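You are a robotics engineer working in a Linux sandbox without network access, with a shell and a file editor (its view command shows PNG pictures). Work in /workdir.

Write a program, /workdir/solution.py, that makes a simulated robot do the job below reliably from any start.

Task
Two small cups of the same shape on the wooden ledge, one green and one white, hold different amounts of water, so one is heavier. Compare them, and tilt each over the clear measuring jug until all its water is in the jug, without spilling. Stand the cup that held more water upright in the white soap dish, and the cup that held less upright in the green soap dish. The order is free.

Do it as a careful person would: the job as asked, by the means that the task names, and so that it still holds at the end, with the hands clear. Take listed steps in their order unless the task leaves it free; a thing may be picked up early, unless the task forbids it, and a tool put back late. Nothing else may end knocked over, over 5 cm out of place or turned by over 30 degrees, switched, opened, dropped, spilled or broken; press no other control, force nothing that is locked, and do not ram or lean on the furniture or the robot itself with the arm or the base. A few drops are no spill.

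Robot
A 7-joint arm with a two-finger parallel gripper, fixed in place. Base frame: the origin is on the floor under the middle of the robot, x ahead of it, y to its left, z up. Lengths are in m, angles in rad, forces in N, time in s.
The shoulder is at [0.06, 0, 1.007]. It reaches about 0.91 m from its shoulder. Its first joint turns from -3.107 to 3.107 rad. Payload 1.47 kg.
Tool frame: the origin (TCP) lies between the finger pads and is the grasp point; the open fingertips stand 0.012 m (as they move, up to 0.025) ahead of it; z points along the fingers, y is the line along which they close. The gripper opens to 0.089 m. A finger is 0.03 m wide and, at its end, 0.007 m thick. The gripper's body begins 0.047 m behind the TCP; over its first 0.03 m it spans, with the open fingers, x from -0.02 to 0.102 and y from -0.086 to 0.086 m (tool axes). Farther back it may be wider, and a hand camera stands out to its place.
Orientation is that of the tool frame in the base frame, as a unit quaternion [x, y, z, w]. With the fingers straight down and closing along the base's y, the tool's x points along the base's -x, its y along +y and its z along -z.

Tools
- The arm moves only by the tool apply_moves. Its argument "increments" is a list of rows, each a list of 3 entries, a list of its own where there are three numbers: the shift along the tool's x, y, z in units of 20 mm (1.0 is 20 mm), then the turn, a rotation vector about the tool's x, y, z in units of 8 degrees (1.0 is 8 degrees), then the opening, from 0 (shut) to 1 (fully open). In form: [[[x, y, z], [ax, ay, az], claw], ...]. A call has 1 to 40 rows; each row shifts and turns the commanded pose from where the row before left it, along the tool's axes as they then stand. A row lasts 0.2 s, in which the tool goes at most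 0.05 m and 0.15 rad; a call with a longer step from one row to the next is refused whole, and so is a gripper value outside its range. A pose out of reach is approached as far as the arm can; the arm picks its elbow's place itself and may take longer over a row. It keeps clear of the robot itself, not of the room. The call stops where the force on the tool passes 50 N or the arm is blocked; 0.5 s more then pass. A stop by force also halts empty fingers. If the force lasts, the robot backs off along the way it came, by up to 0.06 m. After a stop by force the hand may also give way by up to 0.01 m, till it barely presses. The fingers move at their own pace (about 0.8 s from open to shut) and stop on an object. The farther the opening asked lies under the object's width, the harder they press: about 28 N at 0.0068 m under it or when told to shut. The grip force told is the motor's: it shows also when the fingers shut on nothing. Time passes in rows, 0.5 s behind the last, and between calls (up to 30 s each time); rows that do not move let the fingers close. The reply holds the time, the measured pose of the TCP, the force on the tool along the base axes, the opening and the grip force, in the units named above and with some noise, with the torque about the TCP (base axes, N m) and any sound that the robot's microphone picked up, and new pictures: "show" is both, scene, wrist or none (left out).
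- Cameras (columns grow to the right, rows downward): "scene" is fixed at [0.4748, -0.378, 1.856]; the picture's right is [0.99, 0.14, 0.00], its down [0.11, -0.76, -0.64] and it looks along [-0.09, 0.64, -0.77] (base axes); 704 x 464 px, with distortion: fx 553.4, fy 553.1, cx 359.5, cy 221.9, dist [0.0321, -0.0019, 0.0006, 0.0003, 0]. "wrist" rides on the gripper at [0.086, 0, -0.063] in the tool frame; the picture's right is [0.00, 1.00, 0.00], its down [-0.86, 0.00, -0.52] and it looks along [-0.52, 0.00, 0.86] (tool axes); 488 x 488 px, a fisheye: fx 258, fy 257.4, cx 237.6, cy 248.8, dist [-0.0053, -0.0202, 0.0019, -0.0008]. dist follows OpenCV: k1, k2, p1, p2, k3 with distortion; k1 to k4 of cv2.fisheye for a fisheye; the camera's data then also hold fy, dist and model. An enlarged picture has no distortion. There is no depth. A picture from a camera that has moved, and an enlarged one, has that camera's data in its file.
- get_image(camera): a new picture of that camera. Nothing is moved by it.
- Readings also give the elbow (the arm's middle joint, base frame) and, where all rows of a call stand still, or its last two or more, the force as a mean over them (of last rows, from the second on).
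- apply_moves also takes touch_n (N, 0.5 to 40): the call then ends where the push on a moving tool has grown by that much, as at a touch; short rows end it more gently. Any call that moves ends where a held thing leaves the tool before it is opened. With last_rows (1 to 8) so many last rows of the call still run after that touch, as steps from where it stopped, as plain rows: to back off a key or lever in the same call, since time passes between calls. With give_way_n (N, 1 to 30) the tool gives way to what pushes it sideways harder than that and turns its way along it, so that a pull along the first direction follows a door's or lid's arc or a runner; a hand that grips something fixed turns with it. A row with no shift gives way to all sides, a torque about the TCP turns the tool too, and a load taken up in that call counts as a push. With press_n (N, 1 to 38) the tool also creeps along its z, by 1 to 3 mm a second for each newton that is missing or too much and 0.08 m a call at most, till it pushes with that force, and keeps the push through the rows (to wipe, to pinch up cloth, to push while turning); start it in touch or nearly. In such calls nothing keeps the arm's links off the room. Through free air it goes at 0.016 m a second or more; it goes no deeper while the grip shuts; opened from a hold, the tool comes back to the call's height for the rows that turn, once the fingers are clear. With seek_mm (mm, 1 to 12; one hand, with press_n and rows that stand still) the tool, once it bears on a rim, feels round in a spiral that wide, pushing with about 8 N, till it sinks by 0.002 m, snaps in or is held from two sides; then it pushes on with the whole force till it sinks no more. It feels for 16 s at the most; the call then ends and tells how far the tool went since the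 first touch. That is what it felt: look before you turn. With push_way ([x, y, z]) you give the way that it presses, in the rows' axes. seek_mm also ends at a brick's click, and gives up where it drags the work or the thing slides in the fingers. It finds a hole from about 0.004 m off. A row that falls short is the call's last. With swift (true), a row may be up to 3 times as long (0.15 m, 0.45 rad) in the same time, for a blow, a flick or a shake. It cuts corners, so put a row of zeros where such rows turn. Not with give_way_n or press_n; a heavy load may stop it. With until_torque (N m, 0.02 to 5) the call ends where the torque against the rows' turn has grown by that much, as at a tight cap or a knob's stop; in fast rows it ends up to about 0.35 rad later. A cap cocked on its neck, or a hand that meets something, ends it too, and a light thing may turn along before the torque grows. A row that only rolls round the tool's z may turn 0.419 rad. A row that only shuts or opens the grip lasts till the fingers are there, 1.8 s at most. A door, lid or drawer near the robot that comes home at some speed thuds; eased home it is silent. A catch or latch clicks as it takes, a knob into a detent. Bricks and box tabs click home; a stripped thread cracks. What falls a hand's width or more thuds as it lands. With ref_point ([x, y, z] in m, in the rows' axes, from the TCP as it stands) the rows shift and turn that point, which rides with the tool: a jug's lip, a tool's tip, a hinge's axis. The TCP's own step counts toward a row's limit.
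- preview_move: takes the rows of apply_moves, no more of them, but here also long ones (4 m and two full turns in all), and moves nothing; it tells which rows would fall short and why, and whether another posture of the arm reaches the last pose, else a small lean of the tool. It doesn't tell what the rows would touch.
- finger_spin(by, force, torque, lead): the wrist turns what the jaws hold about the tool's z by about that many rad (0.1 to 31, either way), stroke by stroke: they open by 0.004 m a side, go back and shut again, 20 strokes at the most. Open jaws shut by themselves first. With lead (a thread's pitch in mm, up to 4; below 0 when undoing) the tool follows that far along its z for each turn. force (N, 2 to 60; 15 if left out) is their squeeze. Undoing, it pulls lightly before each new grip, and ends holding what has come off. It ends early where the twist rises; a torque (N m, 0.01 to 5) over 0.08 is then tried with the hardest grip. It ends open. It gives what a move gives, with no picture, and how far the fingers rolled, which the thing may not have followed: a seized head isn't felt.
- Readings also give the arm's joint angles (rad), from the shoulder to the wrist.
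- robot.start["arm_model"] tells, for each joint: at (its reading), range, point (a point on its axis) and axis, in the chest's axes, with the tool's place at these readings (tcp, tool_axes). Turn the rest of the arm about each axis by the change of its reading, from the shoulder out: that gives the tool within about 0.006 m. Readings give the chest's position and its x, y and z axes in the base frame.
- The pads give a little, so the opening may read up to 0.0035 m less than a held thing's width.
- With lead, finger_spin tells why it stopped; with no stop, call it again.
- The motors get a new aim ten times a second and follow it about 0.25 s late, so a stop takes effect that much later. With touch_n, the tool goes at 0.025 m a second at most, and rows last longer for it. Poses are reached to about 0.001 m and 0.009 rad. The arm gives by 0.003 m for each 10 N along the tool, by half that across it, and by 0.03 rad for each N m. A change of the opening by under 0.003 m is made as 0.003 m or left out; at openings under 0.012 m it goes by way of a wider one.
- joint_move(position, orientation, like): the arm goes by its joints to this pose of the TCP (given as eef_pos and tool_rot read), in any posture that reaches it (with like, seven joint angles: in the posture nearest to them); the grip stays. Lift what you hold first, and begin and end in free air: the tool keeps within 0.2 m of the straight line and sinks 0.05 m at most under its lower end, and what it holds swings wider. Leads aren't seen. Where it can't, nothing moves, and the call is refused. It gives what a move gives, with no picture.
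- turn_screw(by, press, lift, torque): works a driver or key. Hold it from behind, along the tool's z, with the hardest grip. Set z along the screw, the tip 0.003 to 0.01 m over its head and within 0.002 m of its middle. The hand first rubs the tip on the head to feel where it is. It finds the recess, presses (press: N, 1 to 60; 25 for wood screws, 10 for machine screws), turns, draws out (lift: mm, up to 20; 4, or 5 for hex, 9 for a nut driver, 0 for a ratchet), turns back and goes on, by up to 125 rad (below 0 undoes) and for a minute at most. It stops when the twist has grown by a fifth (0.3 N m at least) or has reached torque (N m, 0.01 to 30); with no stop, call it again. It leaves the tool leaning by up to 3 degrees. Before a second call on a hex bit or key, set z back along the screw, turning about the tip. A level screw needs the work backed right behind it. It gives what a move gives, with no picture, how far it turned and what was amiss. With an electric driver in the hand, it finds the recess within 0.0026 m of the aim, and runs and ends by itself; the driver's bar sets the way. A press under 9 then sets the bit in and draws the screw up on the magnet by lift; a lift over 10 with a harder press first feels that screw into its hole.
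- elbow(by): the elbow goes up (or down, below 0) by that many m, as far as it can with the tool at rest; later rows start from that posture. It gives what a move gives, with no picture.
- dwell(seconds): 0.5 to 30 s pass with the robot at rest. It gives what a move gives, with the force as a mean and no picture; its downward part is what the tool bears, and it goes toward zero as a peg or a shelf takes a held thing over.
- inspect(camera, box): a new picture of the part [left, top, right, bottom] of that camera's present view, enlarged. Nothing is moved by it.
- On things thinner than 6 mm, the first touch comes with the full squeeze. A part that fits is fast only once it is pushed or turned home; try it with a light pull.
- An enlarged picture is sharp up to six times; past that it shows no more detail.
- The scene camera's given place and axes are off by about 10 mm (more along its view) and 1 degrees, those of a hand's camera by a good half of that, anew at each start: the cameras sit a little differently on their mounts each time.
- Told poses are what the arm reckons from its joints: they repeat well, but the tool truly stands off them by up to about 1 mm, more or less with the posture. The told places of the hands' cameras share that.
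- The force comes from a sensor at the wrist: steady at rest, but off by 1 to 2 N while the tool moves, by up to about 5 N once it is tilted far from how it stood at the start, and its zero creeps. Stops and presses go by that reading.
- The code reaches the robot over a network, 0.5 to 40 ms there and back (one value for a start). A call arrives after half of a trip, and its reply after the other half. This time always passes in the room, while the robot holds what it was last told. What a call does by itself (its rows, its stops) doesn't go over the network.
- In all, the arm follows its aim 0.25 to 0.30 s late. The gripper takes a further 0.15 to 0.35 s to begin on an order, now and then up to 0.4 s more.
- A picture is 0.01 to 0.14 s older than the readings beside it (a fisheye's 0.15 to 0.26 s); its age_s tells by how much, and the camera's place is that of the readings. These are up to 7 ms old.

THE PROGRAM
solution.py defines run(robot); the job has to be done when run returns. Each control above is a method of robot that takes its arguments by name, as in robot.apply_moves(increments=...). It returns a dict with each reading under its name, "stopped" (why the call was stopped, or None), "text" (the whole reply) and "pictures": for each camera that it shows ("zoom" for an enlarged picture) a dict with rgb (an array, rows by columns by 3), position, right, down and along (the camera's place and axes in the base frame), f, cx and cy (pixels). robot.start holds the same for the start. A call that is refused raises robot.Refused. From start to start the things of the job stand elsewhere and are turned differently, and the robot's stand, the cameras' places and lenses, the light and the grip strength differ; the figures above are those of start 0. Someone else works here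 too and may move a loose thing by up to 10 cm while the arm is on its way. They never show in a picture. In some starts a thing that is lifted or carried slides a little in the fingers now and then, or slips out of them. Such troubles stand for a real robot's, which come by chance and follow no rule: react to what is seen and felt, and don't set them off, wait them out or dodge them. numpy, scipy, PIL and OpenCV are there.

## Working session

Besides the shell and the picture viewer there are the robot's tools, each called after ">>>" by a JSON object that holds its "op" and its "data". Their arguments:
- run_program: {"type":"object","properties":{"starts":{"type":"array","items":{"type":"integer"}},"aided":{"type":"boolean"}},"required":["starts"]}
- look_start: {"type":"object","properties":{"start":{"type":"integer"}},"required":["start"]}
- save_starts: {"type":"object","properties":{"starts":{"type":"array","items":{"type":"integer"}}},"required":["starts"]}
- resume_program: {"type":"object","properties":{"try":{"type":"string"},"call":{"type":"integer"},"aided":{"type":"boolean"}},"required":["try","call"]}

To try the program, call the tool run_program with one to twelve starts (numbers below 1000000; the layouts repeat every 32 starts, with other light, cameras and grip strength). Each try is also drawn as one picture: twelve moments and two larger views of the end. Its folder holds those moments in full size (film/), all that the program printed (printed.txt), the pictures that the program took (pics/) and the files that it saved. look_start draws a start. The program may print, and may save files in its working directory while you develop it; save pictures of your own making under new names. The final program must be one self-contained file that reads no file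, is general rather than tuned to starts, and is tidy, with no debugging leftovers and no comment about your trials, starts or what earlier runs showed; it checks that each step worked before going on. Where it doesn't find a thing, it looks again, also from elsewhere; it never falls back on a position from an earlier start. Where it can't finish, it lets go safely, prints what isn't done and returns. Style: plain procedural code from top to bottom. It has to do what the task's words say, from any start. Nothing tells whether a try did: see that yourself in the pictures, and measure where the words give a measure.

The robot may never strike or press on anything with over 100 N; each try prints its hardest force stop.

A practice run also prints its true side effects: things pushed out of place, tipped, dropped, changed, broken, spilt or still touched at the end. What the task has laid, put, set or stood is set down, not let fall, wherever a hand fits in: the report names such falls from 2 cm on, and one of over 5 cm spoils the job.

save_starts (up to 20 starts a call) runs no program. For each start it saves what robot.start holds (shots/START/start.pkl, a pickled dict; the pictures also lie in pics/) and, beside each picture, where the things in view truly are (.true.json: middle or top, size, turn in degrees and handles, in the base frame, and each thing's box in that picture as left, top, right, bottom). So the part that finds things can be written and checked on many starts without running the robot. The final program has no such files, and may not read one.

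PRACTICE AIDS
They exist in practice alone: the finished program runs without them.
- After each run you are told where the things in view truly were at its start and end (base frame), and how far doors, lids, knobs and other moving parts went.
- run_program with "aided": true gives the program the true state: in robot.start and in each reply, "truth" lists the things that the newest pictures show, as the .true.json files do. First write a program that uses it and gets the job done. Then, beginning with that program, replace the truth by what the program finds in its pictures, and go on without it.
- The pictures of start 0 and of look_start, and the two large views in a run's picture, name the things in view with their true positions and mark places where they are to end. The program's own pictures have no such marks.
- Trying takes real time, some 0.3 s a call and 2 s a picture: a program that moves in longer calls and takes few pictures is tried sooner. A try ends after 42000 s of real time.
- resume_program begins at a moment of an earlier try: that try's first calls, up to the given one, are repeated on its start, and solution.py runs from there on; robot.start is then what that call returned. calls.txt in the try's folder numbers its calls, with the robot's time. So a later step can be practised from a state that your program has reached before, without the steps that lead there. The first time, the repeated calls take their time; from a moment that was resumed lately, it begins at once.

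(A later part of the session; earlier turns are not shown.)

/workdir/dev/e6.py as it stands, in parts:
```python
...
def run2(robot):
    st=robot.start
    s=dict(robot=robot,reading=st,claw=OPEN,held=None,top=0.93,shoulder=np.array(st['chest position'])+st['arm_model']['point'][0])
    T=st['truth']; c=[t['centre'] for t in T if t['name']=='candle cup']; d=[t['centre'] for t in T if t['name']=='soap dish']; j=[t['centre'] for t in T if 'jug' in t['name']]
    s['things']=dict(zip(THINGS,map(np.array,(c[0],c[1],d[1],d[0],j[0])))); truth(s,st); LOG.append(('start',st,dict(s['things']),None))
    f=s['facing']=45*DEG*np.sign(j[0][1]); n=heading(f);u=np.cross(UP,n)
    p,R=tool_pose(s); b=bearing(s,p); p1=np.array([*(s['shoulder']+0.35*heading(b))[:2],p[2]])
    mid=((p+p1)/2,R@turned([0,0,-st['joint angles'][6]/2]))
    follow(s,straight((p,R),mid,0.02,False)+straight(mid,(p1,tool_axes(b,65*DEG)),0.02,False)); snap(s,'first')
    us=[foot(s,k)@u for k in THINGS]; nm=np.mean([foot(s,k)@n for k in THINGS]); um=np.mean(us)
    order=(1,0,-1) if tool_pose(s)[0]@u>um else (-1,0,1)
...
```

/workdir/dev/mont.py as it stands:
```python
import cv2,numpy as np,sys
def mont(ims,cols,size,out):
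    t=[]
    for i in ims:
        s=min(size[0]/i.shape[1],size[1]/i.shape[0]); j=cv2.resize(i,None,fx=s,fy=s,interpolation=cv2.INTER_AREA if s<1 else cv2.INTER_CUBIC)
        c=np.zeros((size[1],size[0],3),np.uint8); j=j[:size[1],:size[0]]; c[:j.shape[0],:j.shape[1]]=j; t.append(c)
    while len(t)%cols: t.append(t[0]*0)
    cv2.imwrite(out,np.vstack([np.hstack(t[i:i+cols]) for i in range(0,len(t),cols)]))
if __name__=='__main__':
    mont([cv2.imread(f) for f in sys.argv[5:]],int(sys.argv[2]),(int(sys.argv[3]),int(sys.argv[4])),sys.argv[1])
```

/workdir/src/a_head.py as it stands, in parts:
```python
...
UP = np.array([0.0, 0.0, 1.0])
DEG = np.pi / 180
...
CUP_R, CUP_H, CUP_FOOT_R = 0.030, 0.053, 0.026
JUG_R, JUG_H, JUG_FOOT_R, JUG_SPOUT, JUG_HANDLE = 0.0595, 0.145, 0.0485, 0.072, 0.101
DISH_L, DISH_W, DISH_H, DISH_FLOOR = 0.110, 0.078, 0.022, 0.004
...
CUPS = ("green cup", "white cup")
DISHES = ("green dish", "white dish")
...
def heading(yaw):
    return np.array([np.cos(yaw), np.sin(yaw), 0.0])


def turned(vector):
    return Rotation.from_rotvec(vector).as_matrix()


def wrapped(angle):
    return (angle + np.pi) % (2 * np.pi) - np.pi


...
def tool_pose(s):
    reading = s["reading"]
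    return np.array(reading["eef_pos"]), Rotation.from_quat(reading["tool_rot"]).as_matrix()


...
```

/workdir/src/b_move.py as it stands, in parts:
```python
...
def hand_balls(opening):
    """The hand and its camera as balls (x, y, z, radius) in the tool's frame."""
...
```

```bash
cd /workdir; for s in 1 4 5 6 7 8 9 12 15; do echo "== $s"; grep -E "^PICK|^LOST|^TIGHT|^  [A-Z]|MOVED|origin|Error" runs/009_start$s/out.txt | grep -v " 0.0$" | grep -v "0.00[789].*as much as was asked" | cut -c1-170; grep inhand runs/009_start$s/out.txt | python3 -c "
import sys,re
print(' '.join('%d,%d,%s'%(round(float(v[0])*1000),round(float(v[2])*1000),v[3]) for v in [re.findall(r'-?\d+\.?\d*(?:e-\d+)?',l) for l in sys.stdin]))"; done
```

```text
== 1
origin 0.00017070632347658193 0.00045793616376876676
PICK green cup -15 [0.13  0.055]
PICK white cup -45 [0.048 0.036]
  UNWIND [0.023, -0.56, 0.901, 2.066, -0.223, 0.956, 1.037] [-0.0689, 0.0378, 1.272] -> [0.213, -0.456, 0.782, 2.058, -0.393, 0.997, 1.159] [-0.041, 0.0157, 1.287]
-13,14,0 -14,14,0 -14,14,0 -14,15,108 -14,14,0 -14,14,0 -13,15,0 -13,15,0 -13,15,0 -13,15,1 -13,16,108 -13,16,1 -12,16,0 -13,16,0
== 4
origin 0.00017070632347658193 0.00045793616376876676
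PICK green cup 30 [0.09  0.035]
PICK white cup -30 [0.054 0.034]
  UNWIND [0.082, -0.642, 0.803, 2.201, -0.024, 0.754, 0.688] [-0.089, 0.026, 1.2629] -> [0.332, -0.52, 0.632, 2.194, -0.291, 0.782, 0.881] [-0.053, -0.0061, 1.2822]
-13,14,0 -13,14,0 -13,14,0 -13,13,108 -13,14,0 -13,13,1 -14,14,1 -14,14,0 -16,14,1 -14,14,1 -15,16,105 -14,15,3 -13,15,4 -13,15,4
== 5
origin -0.0005364004577098562 0.30097831816805143
PICK green cup 15 [0.017 0.019]
  UNWIND [0.529, -0.932, -1.0, 2.131, -0.986, 0.866, 0.344] [-0.1061, -0.148, 1.2042] -> [-0.85, -0.358, -0.031, 2.19, 0.44, 0.599, -0.632] [0.0242, 0.0391, 1.3001]
PICK white cup 0 [0.003 0.03 ]
  SHORT 139.1 [-0.0001  0.0002  0.0165] stopped in row 13: the force on the tool changed by as much as was asked; the commanded pose now lies on the r 0.0549
    MOVED white cup [ 0.29  -0.438  1.833] [ 0.286 -0.43   2.496] [0.286, -0.43, 0.96] 0 144.6
-13,14,0 -14,14,0 -14,14,0 -13,13,108 -13,14,1 -14,13,0 -13,14,0 -20,9,20 -20,8,20 -20,9,20 -19,9,128 -20,10,20 -20,9,20 -20,10,20
== 6
origin 0.05037528778772148 0.0011650429449553386
PICK green cup -10 [0.129 0.036]
PICK white cup -30 [0.013 0.012]
  SHORT 88.4 [-1.000e-04 -7.000e-04 -1.205e-01] stopped in row 8: the held thing left the tool; the commanded pose is now the measured one 0.0445
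    MOVED white cup [ 0.427  0.431 -0.593] [ 0.426  0.435 -0.663] [0.426, 0.435, 0.956] 0 89.1
LOST
-14,14,1 -14,15,1 -15,15,1 -15,14,107 -14,14,1 -15,15,2 -14,15,1
== 7
origin -0.0005364004577099675 0.013892965006313181
PICK green cup 20 [0.013 0.015]
PICK white cup 15 [0.109 0.047]
-13,12,3 -13,12,3 -13,13,3 -13,12,106 -13,12,2 -14,10,9 -14,10,9 -14,12,0 -14,11,3 -14,12,3 -14,12,106 -14,11,3 -15,11,6 -15,10,6
== 8
  UNWIND [0.651, -0.546, -0.539, 1.81, -0.422, 1.122, 0.222] [-0.0141, -0.09, 1.2811] -> [-0.405, -0.438, 0.138, 1.826, 0.19, 1.061, -0.197] [-0.0079, 0.037, 1.2941]
origin -0.0005364004577098562 0.30097831816805143
PICK green cup 40 [0.062 0.037]
  UNWIND [0.023, -0.712, -0.834, 2.194, 0.0, 0.843, -0.749] [-0.1041, -0.0429, 1.2518] -> [-0.243, -0.564, -0.667, 2.189, 0.288, 0.873, -0.96] [-0.066, -0.0021, 1.2771]
PICK white cup -10 [0.002 0.012]
  SHORT 144.5 [ 0.0001 -0.0003  0.0162] stopped in row 13: the force on the tool changed by as much as was asked; the commanded pose now lies on the r 0.0597
    MOVED white cup [ 0.276 -0.431 -0.785] [ 0.275 -0.426 -1.187] [0.275, -0.426, 0.96] 0 149.8
-14,13,0 -15,13,1 -15,13,1 -16,14,108 -16,13,1 -13,14,1 -13,14,0 -20,8,23 -20,9,23 -20,8,23 -21,8,131 -20,9,24 -19,8,23 -19,9,23
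== 9
origin 0.0001707063234765798 0.017428498912245922
PICK green cup 40 [0.032 0.029]
  UNWIND [1.991, -0.365, -1.726, 1.609, 0.405, 1.241, -1.361] [0.153, -0.0809, 1.2781] -> [-0.374, 0.117, 0.415, 1.583, 0.747, 1.393, -1.566] [0.1442, -0.01, 1.292]
PICK white cup -30 [0.046 0.023]
  UNWIND [0.267, -0.506, 0.714, 2.152, -0.264, 0.794, 0.885] [-0.0528, 0.0049, 1.282] -> [0.321, -0.487, 0.675, 2.15, -0.309, 0.801, 0.916] [-0.046, -0.0011, 1.285]
-14,14,0 -14,14,1 -13,14,0 -14,14,108 -13,14,0 -13,13,0 -13,14,1 -13,13,0 -13,13,0 -13,14,0 -13,14,108 -13,14,0 -13,14,0 -13,13,0
== 12
origin -0.009021681831948482 0.05066251762801359
PICK green cup 20 [0.042 0.037]
PICK white cup 0 [0.    0.023]
-14,14,0 -14,13,0 -15,13,0 -14,13,108 -14,13,1 -13,14,0 -13,14,0 -14,13,0 -14,14,0 -14,13,0 -13,13,108 -14,14,0 -13,14,0 -13,14,0
== 15
origin 0.09987276247077985 0.0167213921310594
PICK green cup 10 [0.017 0.022]
PICK white cup 10 [0.003 0.01 ]
  SHORT 132.5 [-0.0005  0.0003  0.0208] stopped in row 11: the force on the tool changed by as much as was asked; the commanded pose now lies on the r 0.0576
    MOVED white cup [ 0.303  0.515 -2.95 ] [0.302 0.508 1.588] [0.302, 0.508, 0.96] 0 137.8
-13,14,0 -14,13,0 -13,13,0 -14,14,108 -14,14,0 -13,14,1 -13,14,1 -19,9,19 -20,8,20 -21,7,17 -20,7,125 -20,7,18 -20,7,17 -20,8,17
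```

```bash
cd /workdir/dev; python3 -c "
from mont import *
import pickle
z=[]
for s in (1,4,5,6,7,8,9,12,15):
    L=pickle.load(open(f'../runs/009_start{s}/log.pkl','rb'))
    g=lambda ts,c:[r['pictures'][c]['rgb'][...,::-1] for t,r,*_ in L if t in ts]
    z+=g(['zoom'],'zoom')
    if s==8: mont(g(['first','survey'],'wrist')+[g([t],'wrist')[k] for t,k in (('overcup',1),('hover',1),('at',1),('lifted',1),('standoff',0),('overjug',0),('overdish',0),('lowdish',0))],4,(400,400),'../pics/a.png')
mont(z[0::2]+z[1::2],9,(170,170),'../pics/b.png')
"
```

```text
(no output)
```

View /workdir/pics/a.png

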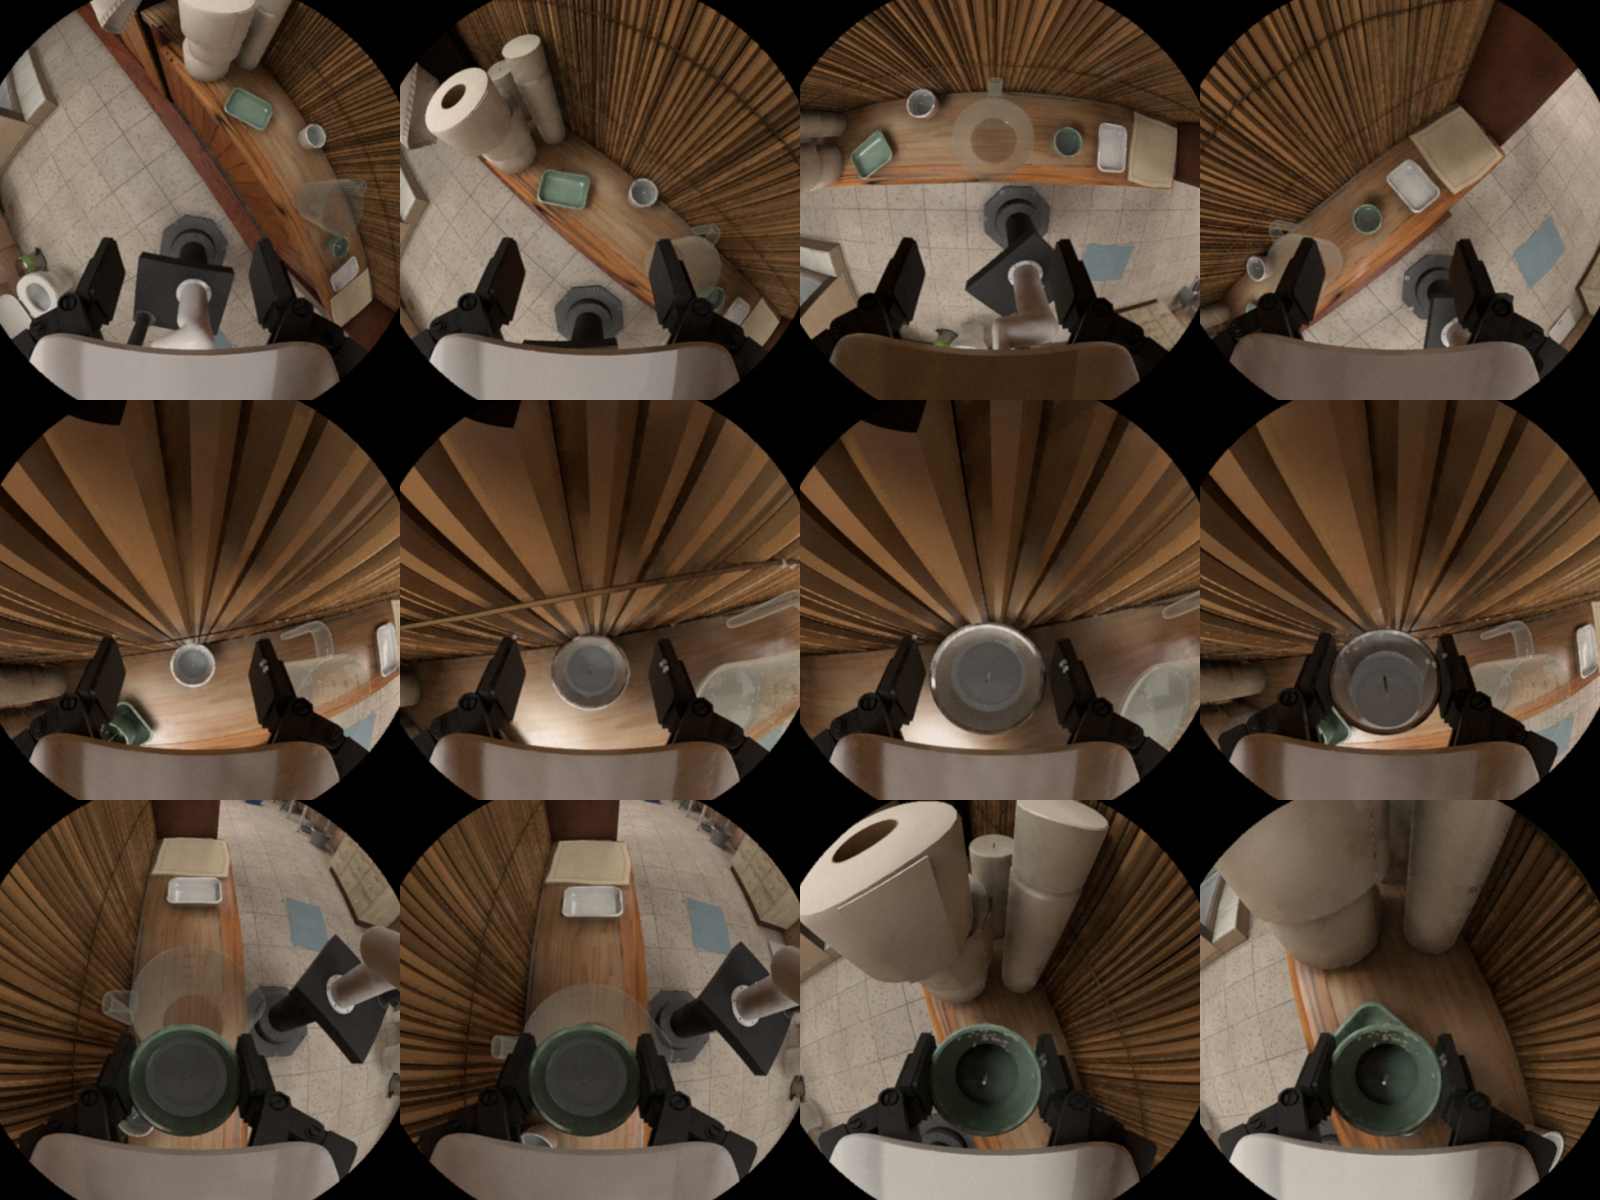

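View /workdir/pics/b.png

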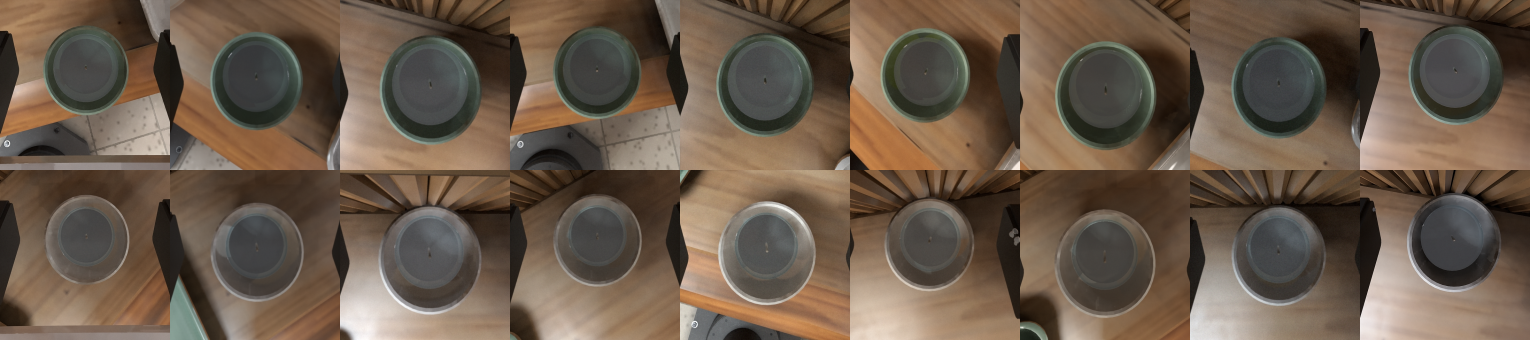

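```bash
cd /workdir; cat > src/c_see.py <<'E'
# ---------------------------------------------------------------- pictures

def camera_pose(view, mount):
    """The camera's place and axes, corrected by how it sits on its mount (shift, turn)."""
    axes = np.column_stack([view["right"], view["down"], view["along"]])
    return view["position"] + axes @ mount[:3], axes @ turned(mount[3:])


def project(s, view, points):
    place, axes = camera_pose(view, s["mount"])
    seen = ((points - place) @ axes).astype(np.float32)
    if view.get("model") == "fisheye":
        off = np.hypot(seen[..., 0], seen[..., 1]) + 1e-9
        angle = np.minimum(np.arctan2(off, seen[..., 2]), 1.45)
        scale = angle * np.polyval([*view["dist"][::-1], 1], angle ** 2) / off
    else:
        scale = 1 / np.maximum(seen[..., 2], 1e-3)
    return seen[..., :2] * scale[..., None] * [view["f"], view.get("fy", view["f"])] + [view["cx"], view["cy"]]


def sample(image, pixels):
    """An image's values at an array of pixel positions; zero outside it."""
    flat = pixels.reshape(-1, pixels.shape[-2], 2).astype(np.float32)
    return cv2.remap(image, flat, None, cv2.INTER_LINEAR).reshape(pixels.shape[:-1] + image.shape[2:])


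def edge_field(tones):
    """Cosine and sine of twice the gradient's direction, times a strength that levels off at 1."""
    gx, gy = (cv2.Scharr(tones, -1, dx, 1 - dx) / 32 for dx in (1, 0))
    size = np.sqrt(np.sum(gx * gx + gy * gy, axis=2, keepdims=True))
    doubled = np.dstack([np.sum(gx * gx - gy * gy, axis=2), np.sum(2 * gx * gy, axis=2)])
    return doubled / (size * (size + 0.04) + 1e-9)


def prepared(s, picture):
    """A wrist picture with its tones (lightness, redness, greenness), its edges and its free part."""
    view = dict(picture)
    rgb = cv2.GaussianBlur(picture["rgb"].astype(np.float32), (0, 0), 0.8 * np.sqrt(picture["f"] / 258))
    free = np.ones(rgb.shape[:2], np.float32)
    if view.get("model") == "fisheye":
        rows, columns = np.indices(free.shape)
        free[np.hypot(columns - view["cx"], rows - view["cy"]) > 1.03 * view["f"]] = 0
    place, axes = tool_pose(s)
    balls = [ball for ball in hand_balls(s["reading"]["opening"]) if ball[0] < 0.05 and ball[2] > -0.08]
    if s["held"] is not None:
        balls.append((s["held"][0], 0, s["held"][1], CUP_R))
    for *middle, radius in balls:
        middle = place + axes @ middle
        size = view["f"] * np.arcsin(radius / np.linalg.norm(middle - view["position"]))
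        cv2.circle(free, np.round(project(s, view, middle)).astype(int).tolist(), int(size) + 3, 0, -1)
    red, green, blue = np.moveaxis(np.log(rgb + 10), 2, 0)
    tones = np.dstack([(red + green + blue) / 3, 2 * (red - blue), 2 * (2 * green - red - blue)])
    view.update(tones=tones, free=free, edges=np.dstack([edge_field(tones) * free[..., None], free]))
    return view


def look(s):
    """A wrist picture, taken once the arm has come to rest."""
    s["reading"] = s["robot"].apply_moves(increments=[[[0, 0, 0], [0, 0, 0], s["claw"]]], show="wrist")
    return prepared(s, s["reading"]["pictures"]["wrist"])


def level_grid(middle, reach, step):
    """A square of points in a level plane."""
    offsets = np.arange(-reach, reach, step)
    x, y = np.meshgrid(offsets, offsets)
    return middle + np.dstack([x, y, 0 * x])


# ---------------------------------------------------------------- outlines

def ring(radius, height, count=48):
    """A level ring as short strokes, each a pair of points."""
    angles = (np.arange(count)[:, None] + [-0.05, 0.05]) * 2 * np.pi / count
    radii = radius(angles) if callable(radius) else radius
    return np.dstack([radii * np.cos(angles), radii * np.sin(angles), height + 0 * angles])


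def jug_rim(angles):
    return JUG_R + (JUG_SPOUT - JUG_R) * np.exp(-(wrapped(angles - np.pi) / (20 * DEG)) ** 2)


def dish_rim(angles):
    return ((2 * np.cos(angles) / DISH_L) ** 10 + (2 * np.sin(angles) / DISH_W) ** 10) ** -0.1


def outline(name):
    """The edges by which a thing is known, in its own frame; the jug's handle lies along x."""
    if name in CUPS:
        return ring(CUP_R, CUP_H - 0.001)
    if name in DISHES:
        return ring(dish_rim, DISH_H - 0.001, 72)
    handle = [[(x, y, JUG_H - 0.013), (x + 0.001, y, JUG_H - 0.013)]
              for x in np.linspace(JUG_R + 0.005, JUG_HANDLE - 0.012, 6) for y in (-0.011, 0.011)]
    return np.vstack([ring(jug_rim, JUG_H, 72), ring(JUG_FOOT_R, 0.003), handle])


def placed(strokes, poses, top):
    """An outline at each of some poses (x, y, yaw) on the ledge."""
    axes = turned(poses[:, 2:] * UP)
    feet = np.column_stack([poses[:, :2], np.full(len(poses), top)])
    return np.einsum("pij,nkj->pnki", axes, strokes) + feet[:, None, None]


def agreement(s, view, strokes):
    """How well a picture's edges run along outlines (up to 1), and the share of each that is in view."""
    ends = project(s, view, strokes)
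    way = ends[..., 1, :] - ends[..., 0, :]
    angle = 2 * np.arctan2(way[..., 1], way[..., 0])
    edges = sample(view["edges"], ends.mean(axis=-2))
    shown = edges[..., 2].mean(axis=-1)
    fit = -(edges[..., 0] * np.cos(angle) + edges[..., 1] * np.sin(angle)).mean(axis=-1)
    return fit / np.maximum(shown, 0.05), shown


def climb(rate, start, steps):
    """The best rated parameters near a start, found on ever finer grids."""
    ranges = [np.arange(-2, 3) * step if step else [0.0] for step in steps]
    offsets = np.stack(np.meshgrid(*ranges), axis=-1).reshape(-1, len(steps))
    for scale in (1, 0.4, 0.15):
        tried = start + scale * offsets
        start = tried[np.argmax(rate(tried))]
    return start


def rough_matches(s, view, name, middle, reach):
    """The poses at which a thing's outline best fits the picture, as seen from straight above."""
    strokes, step = outline(name), 0.002
    half = int(np.abs(strokes[..., :2]).max() * 1.2 / step) + 2
    grid = level_grid(np.array([*middle[:2], s["top"]]), reach + half * step, step)
    layers = {}
    for height in np.unique(strokes[:, 0, 2]):
        pixels = project(s, view, grid + height * UP)
        tones = cv2.GaussianBlur(sample(view["tones"], pixels), (0, 0), 0.6)
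        layers[height] = edge_field(tones) * cv2.erode(sample(view["free"], pixels), None)[..., None]
    yaws = np.arange(0, 1 if name in CUPS else 180 if name in DISHES else 360, 7.5 if name in DISHES else 20) * DEG
    fits = np.zeros((len(yaws), len(grid) - 2 * half, len(grid) - 2 * half), np.float32)
    for fit, yaw in zip(fits, yaws):
        for height, field in layers.items():
            part = strokes[strokes[:, 0, 2] == height] @ turned(yaw * UP).T
            way = part[:, 1] - part[:, 0]
            angle = 2 * np.arctan2(way[:, 1], way[:, 0])
            column, row = np.round(part[:, 0, :2] / step).astype(int).T + half
            template = np.zeros((2 * half + 1, 2 * half + 1, 2), np.float32)
            template[row, column] = -np.column_stack([np.cos(angle), np.sin(angle)])
            fit += cv2.matchTemplate(field, template, cv2.TM_CCORR)
    grid, best = grid[half:-half, half:-half], fits.max(axis=0)
    if s["wall"] is not None:
        best[np.abs(s["wall"] - 0.12 - grid @ heading(s["facing"])) > 0.11] = 0
    peaks = np.argwhere((best == ndimage.maximum_filter(best, 15)) & (best > 0.15 * len(strokes)))
    peaks = sorted(map(tuple, peaks), key=lambda peak: -best[peak])[:5]
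    return [np.array([*grid[peak][:2], yaws[np.argmax(fits[:, peak[0], peak[1]])]]) for peak in peaks]


def fitted(s, view, name, pose):
    """A rough pose made exact, with its agreement and the share of the outline in view."""
    strokes = outline(name)
    pose = climb(lambda poses: agreement(s, view, placed(strokes, poses, s["top"]))[0],
                 pose, (0.0012, 0.0012, 0 if name in CUPS else 4 * DEG))
    fit, shown = agreement(s, view, placed(strokes, pose[None], s["top"]))
    return pose, fit[0], shown[0]


E
cat > dev/ev.py <<'E'
import pickle,glob,time,sys,os
for f in sorted(glob.glob('/workdir/src/[a-d]_*.py')): exec(open(f).read())
np.set_printoptions(precision=3,suppress=True,linewidth=220)
RUNS=sorted(glob.glob('/workdir/runs/00[89]_start*'),key=lambda r:int(r.split('start')[-1]))
def load(run):
    L=pickle.load(open(run+'/log.pkl','rb'))
    o=[x[2] for x in L if x[0]=='origin'][0]
    s=dict(reading=L[0][1],claw=1,held=None,top=0.93,shoulder=np.array([0.06,0,1.007]),mount=np.zeros(6),wall=None,facing=o[2],origin=o)
    return L,s
E
cat > dev/t1.py <<'E'
exec(open('ev.py').read())
from collections import defaultdict
st=defaultdict(list); M={}
for run in RUNS:
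    L,s=load(run); obs=[]; t0=time.time(); nv=0
    for tag,r,th,held in L:
        if tag not in('start','first','survey','overcup','standoff','placed'): continue
        s['reading']=r;s['held']=held; v=prepared(s,r['pictures']['wrist']); nv+=1
        for kind in (CUPS,DISHES,('clear jug',)):
            c=[fitted(s,v,kind[0],p) for p in rough_matches(s,v,kind[0],th['clear jug'],0.4)]
            for nm in kind:
                hit=[x for x in c if np.linalg.norm(x[0][:2]-th[nm][:2])<0.028]
                sh=agreement(s,v,placed(outline(nm),th[nm][None],0.93))[1][0]
                d=np.linalg.norm(v['position'][:2]-th[nm][:2])/(v['position'][2]-0.93)
                if sh>0.7 and d<0.9:
                    st[tag,nm].append(max([x[1] for x in hit]) if hit else 0)
                    if hit and nm!='clear jug' and hit[0][1]>0.4 and tag!='placed' and not (nm in CUPS and min(np.linalg.norm(th[nm][:2]-th[k][:2]) for k in DISHES)<0.03) and not (held is not None and nm in CUPS):
                        h=0.93+outline(nm)[0,0,2]; pl,ax=camera_pose(v,s['mount']); ray=(np.array([*hit[0][0][:2],h])-pl)@ax
                        obs.append((v,ray/np.linalg.norm(ray),np.array([*th[nm][:2],h])))
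            st[tag,'false '+kind[0].split()[1]].append(max([x[1] for x in c if x[2]>0.6 and min(np.linalg.norm(x[0][:2]-th[nm][:2]) for nm in kind)>0.028]+[0]))
    def res(m):
        o=[]
        for v,ray,P in obs:
            pl,ax=camera_pose(v,m); q=(P-pl)@ax; o.append((q/np.linalg.norm(q)-ray)*258)
        return np.concatenate(o)
    f=optimize.least_squares(res,np.zeros(6),loss='soft_l1',f_scale=0.5); M[run]=f.x
    print(run[-7:],len(obs),f.x[:3]*1000,f.x[3:]/DEG,np.sqrt(np.mean(f.fun**2)).round(2),round((time.time()-t0)/nv,2))
pickle.dump(M,open('mounts.pkl','wb'))
for k in sorted(st): print(k,len(st[k]),np.percentile(st[k],[0,10,50,90,100]).round(2))
E
cd dev; python3 t1.py
```

```text
_start1 14 [ -1.177  -0.822 -19.145] [0.096 0.04  0.383] 0.36 1.34
_start2 18 [-0.804 10.463  7.413] [ 0.233 -0.216  0.371] 0.6 1.32
_start3 18 [-0.426  3.658 17.234] [ 0.249 -0.494 -0.206] 0.76 1.28
_start4 16 [-1.101 -0.377 -0.39 ] [0.105 0.161 0.488] 0.39 1.34
_start5 14 [-3.061  3.835 13.882] [ 0.715 -0.021 -0.107] 0.49 1.31
_start6 15 [ 0.236 -0.945 -7.554] [-0.977 -0.096  0.992] 0.51 1.33
_start7 20 [-1.606  2.542  7.629] [0.168 0.108 0.004] 0.5 1.34
_start8 15 [ 5.556 -1.006 -7.821] [-0.137 -0.045 -0.312] 0.54 1.32
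_start9 20 [ 0.96  -3.667 10.711] [-0.104  0.109  0.486] 1.02 1.31
start12 16 [-4.331 -5.36   1.852] [-0.133  0.25   0.121] 0.59 1.3
start15 16 [-6.793  3.299  1.256] [-0.398  0.233 -0.435] 0.43 1.33
('first', 'clear jug') 10 [0.35 0.37 0.43 0.51 0.56]
('first', 'false cup') 11 [0.39 0.44 0.5  0.55 0.57]
('first', 'false dish') 11 [0.43 0.44 0.46 0.55 0.6 ]
('first', 'false jug') 11 [0.22 0.25 0.29 0.36 0.39]
('first', 'green cup') 8 [0.69 0.71 0.8  0.84 0.84]
('first', 'green dish') 7 [0.82 0.83 0.84 0.86 0.87]
('first', 'white cup') 8 [0.78 0.79 0.8  0.81 0.82]
('first', 'white dish') 6 [0.81 0.82 0.83 0.86 0.86]
('overcup', 'clear jug') 14 [0.3  0.3  0.35 0.42 0.47]
('overcup', 'false cup') 22 [0.28 0.35 0.44 0.54 0.61]
('overcup', 'false dish') 22 [0.37 0.39 0.47 0.62 0.66]
('overcup', 'false jug') 22 [0.16 0.2  0.26 0.36 0.44]
('overcup', 'green cup') 14 [0.75 0.78 0.85 0.87 0.87]
('overcup', 'green dish') 3 [0.68 0.69 0.74 0.75 0.75]
('overcup', 'white cup') 15 [0.72 0.77 0.8  0.84 0.85]
('overcup', 'white dish') 4 [0.68 0.7  0.78 0.8  0.81]
('placed', 'false cup') 21 [0.27 0.29 0.36 0.46 0.52]
('placed', 'false dish') 21 [0.34 0.39 0.48 0.61 0.74]
('placed', 'false jug') 21 [0.26 0.28 0.32 0.37 0.39]
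('placed', 'green cup') 11 [0.56 0.66 0.72 0.77 0.78]
('placed', 'green dish') 10 [0.65 0.76 0.8  0.83 0.83]
('placed', 'white cup') 11 [0.67 0.67 0.76 0.82 0.83]
('placed', 'white dish') 11 [0.69 0.73 0.78 0.82 0.84]
('standoff', 'clear jug') 4 [0.34 0.34 0.35 0.38 0.4 ]
('standoff', 'false cup') 21 [0.34 0.38 0.44 0.52 0.53]
('standoff', 'false dish') 21 [0.42 0.42 0.48 0.56 0.58]
('standoff', 'false jug') 21 [0.18 0.19 0.24 0.28 0.3 ]
('standoff', 'white dish') 6 [0.73 0.74 0.79 0.82 0.82]
('start', 'clear jug') 9 [0.32 0.38 0.45 0.5  0.52]
('start', 'false cup') 11 [0.39 0.4  0.43 0.47 0.62]
('start', 'false dish') 11 [0.45 0.47 0.49 0.53 0.55]
('start', 'false jug') 11 [0.21 0.24 0.29 0.38 0.38]
('start', 'green cup') 4 [0.74 0.75 0.76 0.77 0.78]
('start', 'green dish') 5 [0.83 0.83 0.84 0.85 0.86]
('start', 'white cup') 4 [0.78 0.79 0.79 0.82 0.82]
('start', 'white dish') 3 [0.8  0.8  0.83 0.84 0.84]
('survey', 'clear jug') 14 [0.39 0.41 0.5  0.6  0.65]
('survey', 'false cup') 33 [0.4  0.43 0.46 0.51 0.58]
('survey', 'false dish') 33 [0.42 0.43 0.49 0.57 0.64]
('survey', 'false jug') 33 [0.26 0.27 0.31 0.39 0.42]
('survey', 'green cup') 27 [0.48 0.66 0.83 0.85 0.86]
('survey', 'green dish') 22 [0.79 0.81 0.83 0.85 0.86]
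('survey', 'white cup') 27 [0.75 0.8  0.82 0.84 0.86]
('survey', 'white dish') 22 [0.73 0.79 0.83 0.86 0.86]
```

```bash
cd /workdir && ls -R src dev | head -50 && cat src/a_head.py src/b_move.py
```

```text
dev:
e1.py
e2.py
e3.py
e4.py
e5.py
e6.py
ev.py
g1.py
g2.py
lib0.py
mont.py
mounts.pkl
t1.py

src:
a_head.py
b_move.py
c_see.py
"""Compare the water in two cups, pour both into the jug and stand each in its soap dish."""
import cv2
import numpy as np
from scipy import ndimage, optimize
from scipy.spatial.transform import Rotation

UP = np.array([0.0, 0.0, 1.0])
DEG = np.pi / 180

# Sizes of the things, in metres.
CUP_R, CUP_H, CUP_FOOT_R = 0.030, 0.053, 0.026
JUG_R, JUG_H, JUG_FOOT_R, JUG_SPOUT, JUG_HANDLE = 0.0595, 0.145, 0.0485, 0.072, 0.101
DISH_L, DISH_W, DISH_H, DISH_FLOOR = 0.110, 0.078, 0.022, 0.004

# How a cup is held: fingers slanting down by PITCH, camera on top, TCP just under the rim.
PITCH = 45 * DEG
GRASP_H = 0.046
OPEN, SHUT, LOOSE = 0.86, 0.5, 0.8

# Heights of the TCP over the ledge.
SURVEY_H, CARRY_H, HOVER_H = 0.36, 0.225, 0.10

CUPS = ("green cup", "white cup")
DISHES = ("green dish", "white dish")
THINGS = CUPS + DISHES + ("clear jug",)


# ---------------------------------------------------------------- geometry

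def heading(yaw):
    return np.array([np.cos(yaw), np.sin(yaw), 0.0])


def turned(vector):
    return Rotation.from_rotvec(vector).as_matrix()


def wrapped(angle):
    return (angle + np.pi) % (2 * np.pi) - np.pi


def tool_axes(yaw, pitch):
    """The tool's axes when it points towards yaw and down by pitch, with the camera on top."""
    z = heading(yaw) * np.cos(pitch) - UP * np.sin(pitch)
    x = heading(yaw) * np.sin(pitch) + UP * np.cos(pitch)
    return np.column_stack([x, np.cross(z, x), z])


def tool_pose(s):
    reading = s["reading"]
    return np.array(reading["eef_pos"]), Rotation.from_quat(reading["tool_rot"]).as_matrix()


def tool_yaw(s):
    y = tool_pose(s)[1][:, 1]
    return np.arctan2(-y[0], y[1])


def bearing(s, point):
    """The direction in which a point lies from the shoulder."""
    return np.arctan2(point[1] - s["shoulder"][1], point[0] - s["shoulder"][0])


def foot(s, name):
    """The point of the ledge under the middle of a thing."""
    return np.array([*s["things"][name][:2], s["top"]])


def holding_pose(s, rim, yaw):
    """The tool's pose that has the held cup upright, with the middle of its rim at a point."""
    x, z, pitch = s["held"]
    axes = tool_axes(yaw, pitch)
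    return rim - axes @ [x, 0.0, z], axes


# ---------------------------------------------------------------- moving

def follow(s, path, **options):
    """Take the tool through a list of poses; tell whether it got to the last one."""
    for first in range(0, len(path), 40):
        place, axes = tool_pose(s)
        rows = []
        for next_place, next_axes in path[first:first + 40]:
            shift = axes.T @ (next_place - place)
            turn = Rotation.from_matrix(axes.T @ next_axes).as_rotvec()
            if np.linalg.norm(shift) > 0.049 or np.linalg.norm(turn) > 0.149:
                return False
            rows.append([(shift / 0.02).tolist(), (turn / (8 * DEG)).tolist(), s["claw"]])
            place, axes = next_place, next_axes
        s["reading"] = s["robot"].apply_moves(increments=rows, **options)
        if s["reading"]["stopped"]:
            return False
    place, axes = tool_pose(s)
    return (np.linalg.norm(place - path[-1][0]) < 0.005
            and Rotation.from_matrix(axes.T @ path[-1][1]).magnitude() < 0.04)


def straight(start, end, step, eased=True):
    """Poses along the straight way between two poses, on average a step apart."""
    turn = Rotation.from_matrix(start[1].T @ end[1]).as_rotvec()
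    count = int(max(np.linalg.norm(end[0] - start[0]) / step, np.linalg.norm(turn) / 0.07)) + 2
    shares = np.arange(1, count + 1) / count
    if eased:
        shares = (1 - np.cos(np.pi * shares)) / 2
    return [(start[0] + k * (end[0] - start[0]), start[1] @ turned(k * turn)) for k in shares]


def go(s, place, axes, step=0.02, **options):
    path = straight(tool_pose(s), (place, axes), step, eased="touch_n" not in options)
    return follow(s, path, **options)


def rise(s, height, step=0.015):
    """Go straight up to a height over the ledge."""
    place, axes = tool_pose(s)
    return go(s, np.array([*place[:2], max(place[2], s["top"] + height)]), axes, step)


def set_claw(s, claw):
    s["claw"] = claw
    s["reading"] = s["robot"].apply_moves(increments=[[[0, 0, 0], [0, 0, 0], claw]] * 2)


def unwind(s):
    """If the elbow has strayed aside, take up the plain posture again with the tool where it is."""
    place, axes = tool_pose(s)
    ahead = bearing(s, place - 0.247 * axes[:, 2])
    aside = np.cross(UP, heading(ahead)) @ (s["reading"]["elbow"] - s["shoulder"])
    if abs(aside) < 0.1 and abs(wrapped(s["reading"]["joint angles"][0] - ahead)) < 1.2:
        return
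    try:
        s["reading"] = s["robot"].joint_move(
            position=place.tolist(), orientation=Rotation.from_matrix(axes).as_quat().tolist(),
            like=[float(ahead), -0.3, 0.0, 1.7, 0.0, 1.3, 0.0])
    except s["robot"].Refused:
        s["reading"] = s["robot"].elbow(by=0.2)


# ---------------------------------------------------------------- keeping clear

def hand_balls(opening):
    """The hand and its camera as balls (x, y, z, radius) in the tool's frame."""
    wide = (opening - 0.058) / 0.031
    pad, tip = opening / 2, 0.022 - 0.010 * wide
    half = [(x, pad + 0.006, tip - back, 0.009) for x in (-0.009, 0.009) for back in (0.007, 0.02, 0.033)]
    half += [(x, pad + 0.013, tip - 0.045, 0.011) for x in (-0.007, 0.007)]
    half += [(x, 0.058 + 0.013 * wide, -0.038 - 0.013 * wide, 0.012) for x in (-0.005, 0.005)]
    half += [(0, 0.068 + 0.009 * wide, -0.054 - 0.013 * wide, 0.011), (0, 0.056, -0.072, 0.013),
             (0, 0.030, -0.068, 0.027), (0, 0.024, -0.095, 0.031), (0, 0.013, -0.125, 0.037),
             (0.092, 0.005, -0.078, 0.018)]
    middle = [(0, 0, -0.068, 0.027), (-0.04, 0, -0.092, 0.024), (-0.04, 0, -0.112, 0.024),
              (0.06, 0, -0.103, 0.015),
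              (0, 0, -0.165, 0.05), (0, 0, -0.21, 0.047), (0, 0, -0.255, 0.052)]
    return np.array(half + [(x, -y, z, r) for x, y, z, r in half] + middle)


def posts(s, but):
    """What stands on the ledge, as upright cylinders (x, y, radius, height)."""
    x, y, yaw = s["things"]["clear jug"]
    out = [(x, y, JUG_R, JUG_H)]
    for reach in (0.014 - JUG_SPOUT, JUG_R + 0.008, JUG_HANDLE - 0.012):
        out.append((x + reach * np.cos(yaw), y + reach * np.sin(yaw), 0.015, JUG_H - 0.008 * (reach > 0)))
    out += [(*s["things"][name][:2], CUP_R, CUP_H + DISH_FLOOR) for name in CUPS if name != but]
    return np.vstack([out, s["tall"]])


def gaps(s, poses, opening, but):
    """The least distances of hand and wrist, over some poses, to the wall and to the things."""
    balls = hand_balls(opening)
    places, axes = np.array([p for p, _ in poses]), np.array([a for _, a in poses])
    z = axes[:, :, 2]
    back = places - 0.247 * z
    aside = s["shoulder"] + 0.28 * UP - back
    aside -= z * np.sum(aside * z, axis=1, keepdims=True)
    wrists = back + 0.076 * aside / np.linalg.norm(aside, axis=1, keepdims=True)
    middles = places[:, None] + np.einsum("pij,bj->pbi", axes, balls[:, :3])
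    middles = np.concatenate([middles, wrists[:, None]], axis=1).reshape(-1, 3)
    radii = np.tile(np.append(balls[:, 3], 0.065), len(poses))
    things = posts(s, but)
    beside = np.linalg.norm(middles[:, None, :2] - things[:, :2], axis=2) - things[:, 2]
    above = middles[:, 2:] - s["top"] - things[:, 3]
    apart = np.where((beside > 0) & (above > 0), np.hypot(beside, above), np.maximum(beside, above))
    return np.array([np.min(s["wall"] - middles @ heading(s["facing"]) - radii),
                     np.min(apart - radii[:, None])])


def crowding(s, poses, opening, but):
    return np.sum(np.exp(-gaps(s, poses, opening, but) / 0.008))


def freest_yaw(s, place, pitch, opening, but):
    """The hand's heading that leaves most room on the way straight down to a place."""
    heights = np.linspace(place[2], s["top"] + CARRY_H, 8)
    yaws = s["facing"] + np.arange(-90, 91, 5) * DEG
    costs = [crowding(s, [(np.array([*place[:2], h]), tool_axes(yaw, pitch)) for h in heights], opening, but)
             + 0.02 * wrapped(yaw - bearing(s, place)) ** 2 for yaw in yaws]
    return yaws[np.argmin(costs)]


def pouring_poses(s, plan, tilts):
    """The tool's poses that tilt the held cup about its lip, low over the jug's mouth."""
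    towards, skew, inset = plan
    way = heading(towards)
    lip = foot(s, "clear jug") + JUG_H * UP + 0.016 * way - inset * heading(s["facing"])
    offset, axes = holding_pose(s, -CUP_R * way, towards + skew)
    poses = []
    for tilt in tilts:
        over = np.interp(tilt / DEG, [0, 20, 35, 60, 85, 110], [0.072, 0.048, 0.032, 0.022, 0.022, 0.032])
        tip = turned(np.cross(UP, way) * tilt)
        poses.append((lip + over * UP + tip @ offset, tip @ axes))
    return poses


def freest_pour(s, cup):
    """The way of pouring (direction, skew of the hand, inset from the wall) that leaves most room."""
    plans = [(s["facing"] + side * angle * DEG, -side * skew * DEG, inset)
             for side in (-1, 1) for angle in (70, 80, 90, 100, 110, 120)
             for skew in (0, 8, 16) for inset in (0.0, 0.007, 0.014)]
    costs = [crowding(s, pouring_poses(s, plan, np.linspace(0, 110, 8) * DEG), 2 * CUP_R, cup)
             + 0.08 * (plan[1] / (16 * DEG)) ** 2 + 0.08 * (plan[2] / 0.014) ** 2
             + 0.005 * abs(wrapped(plan[0] - tool_yaw(s))) for plan in plans]
    return plans[np.argmin(costs)]
```

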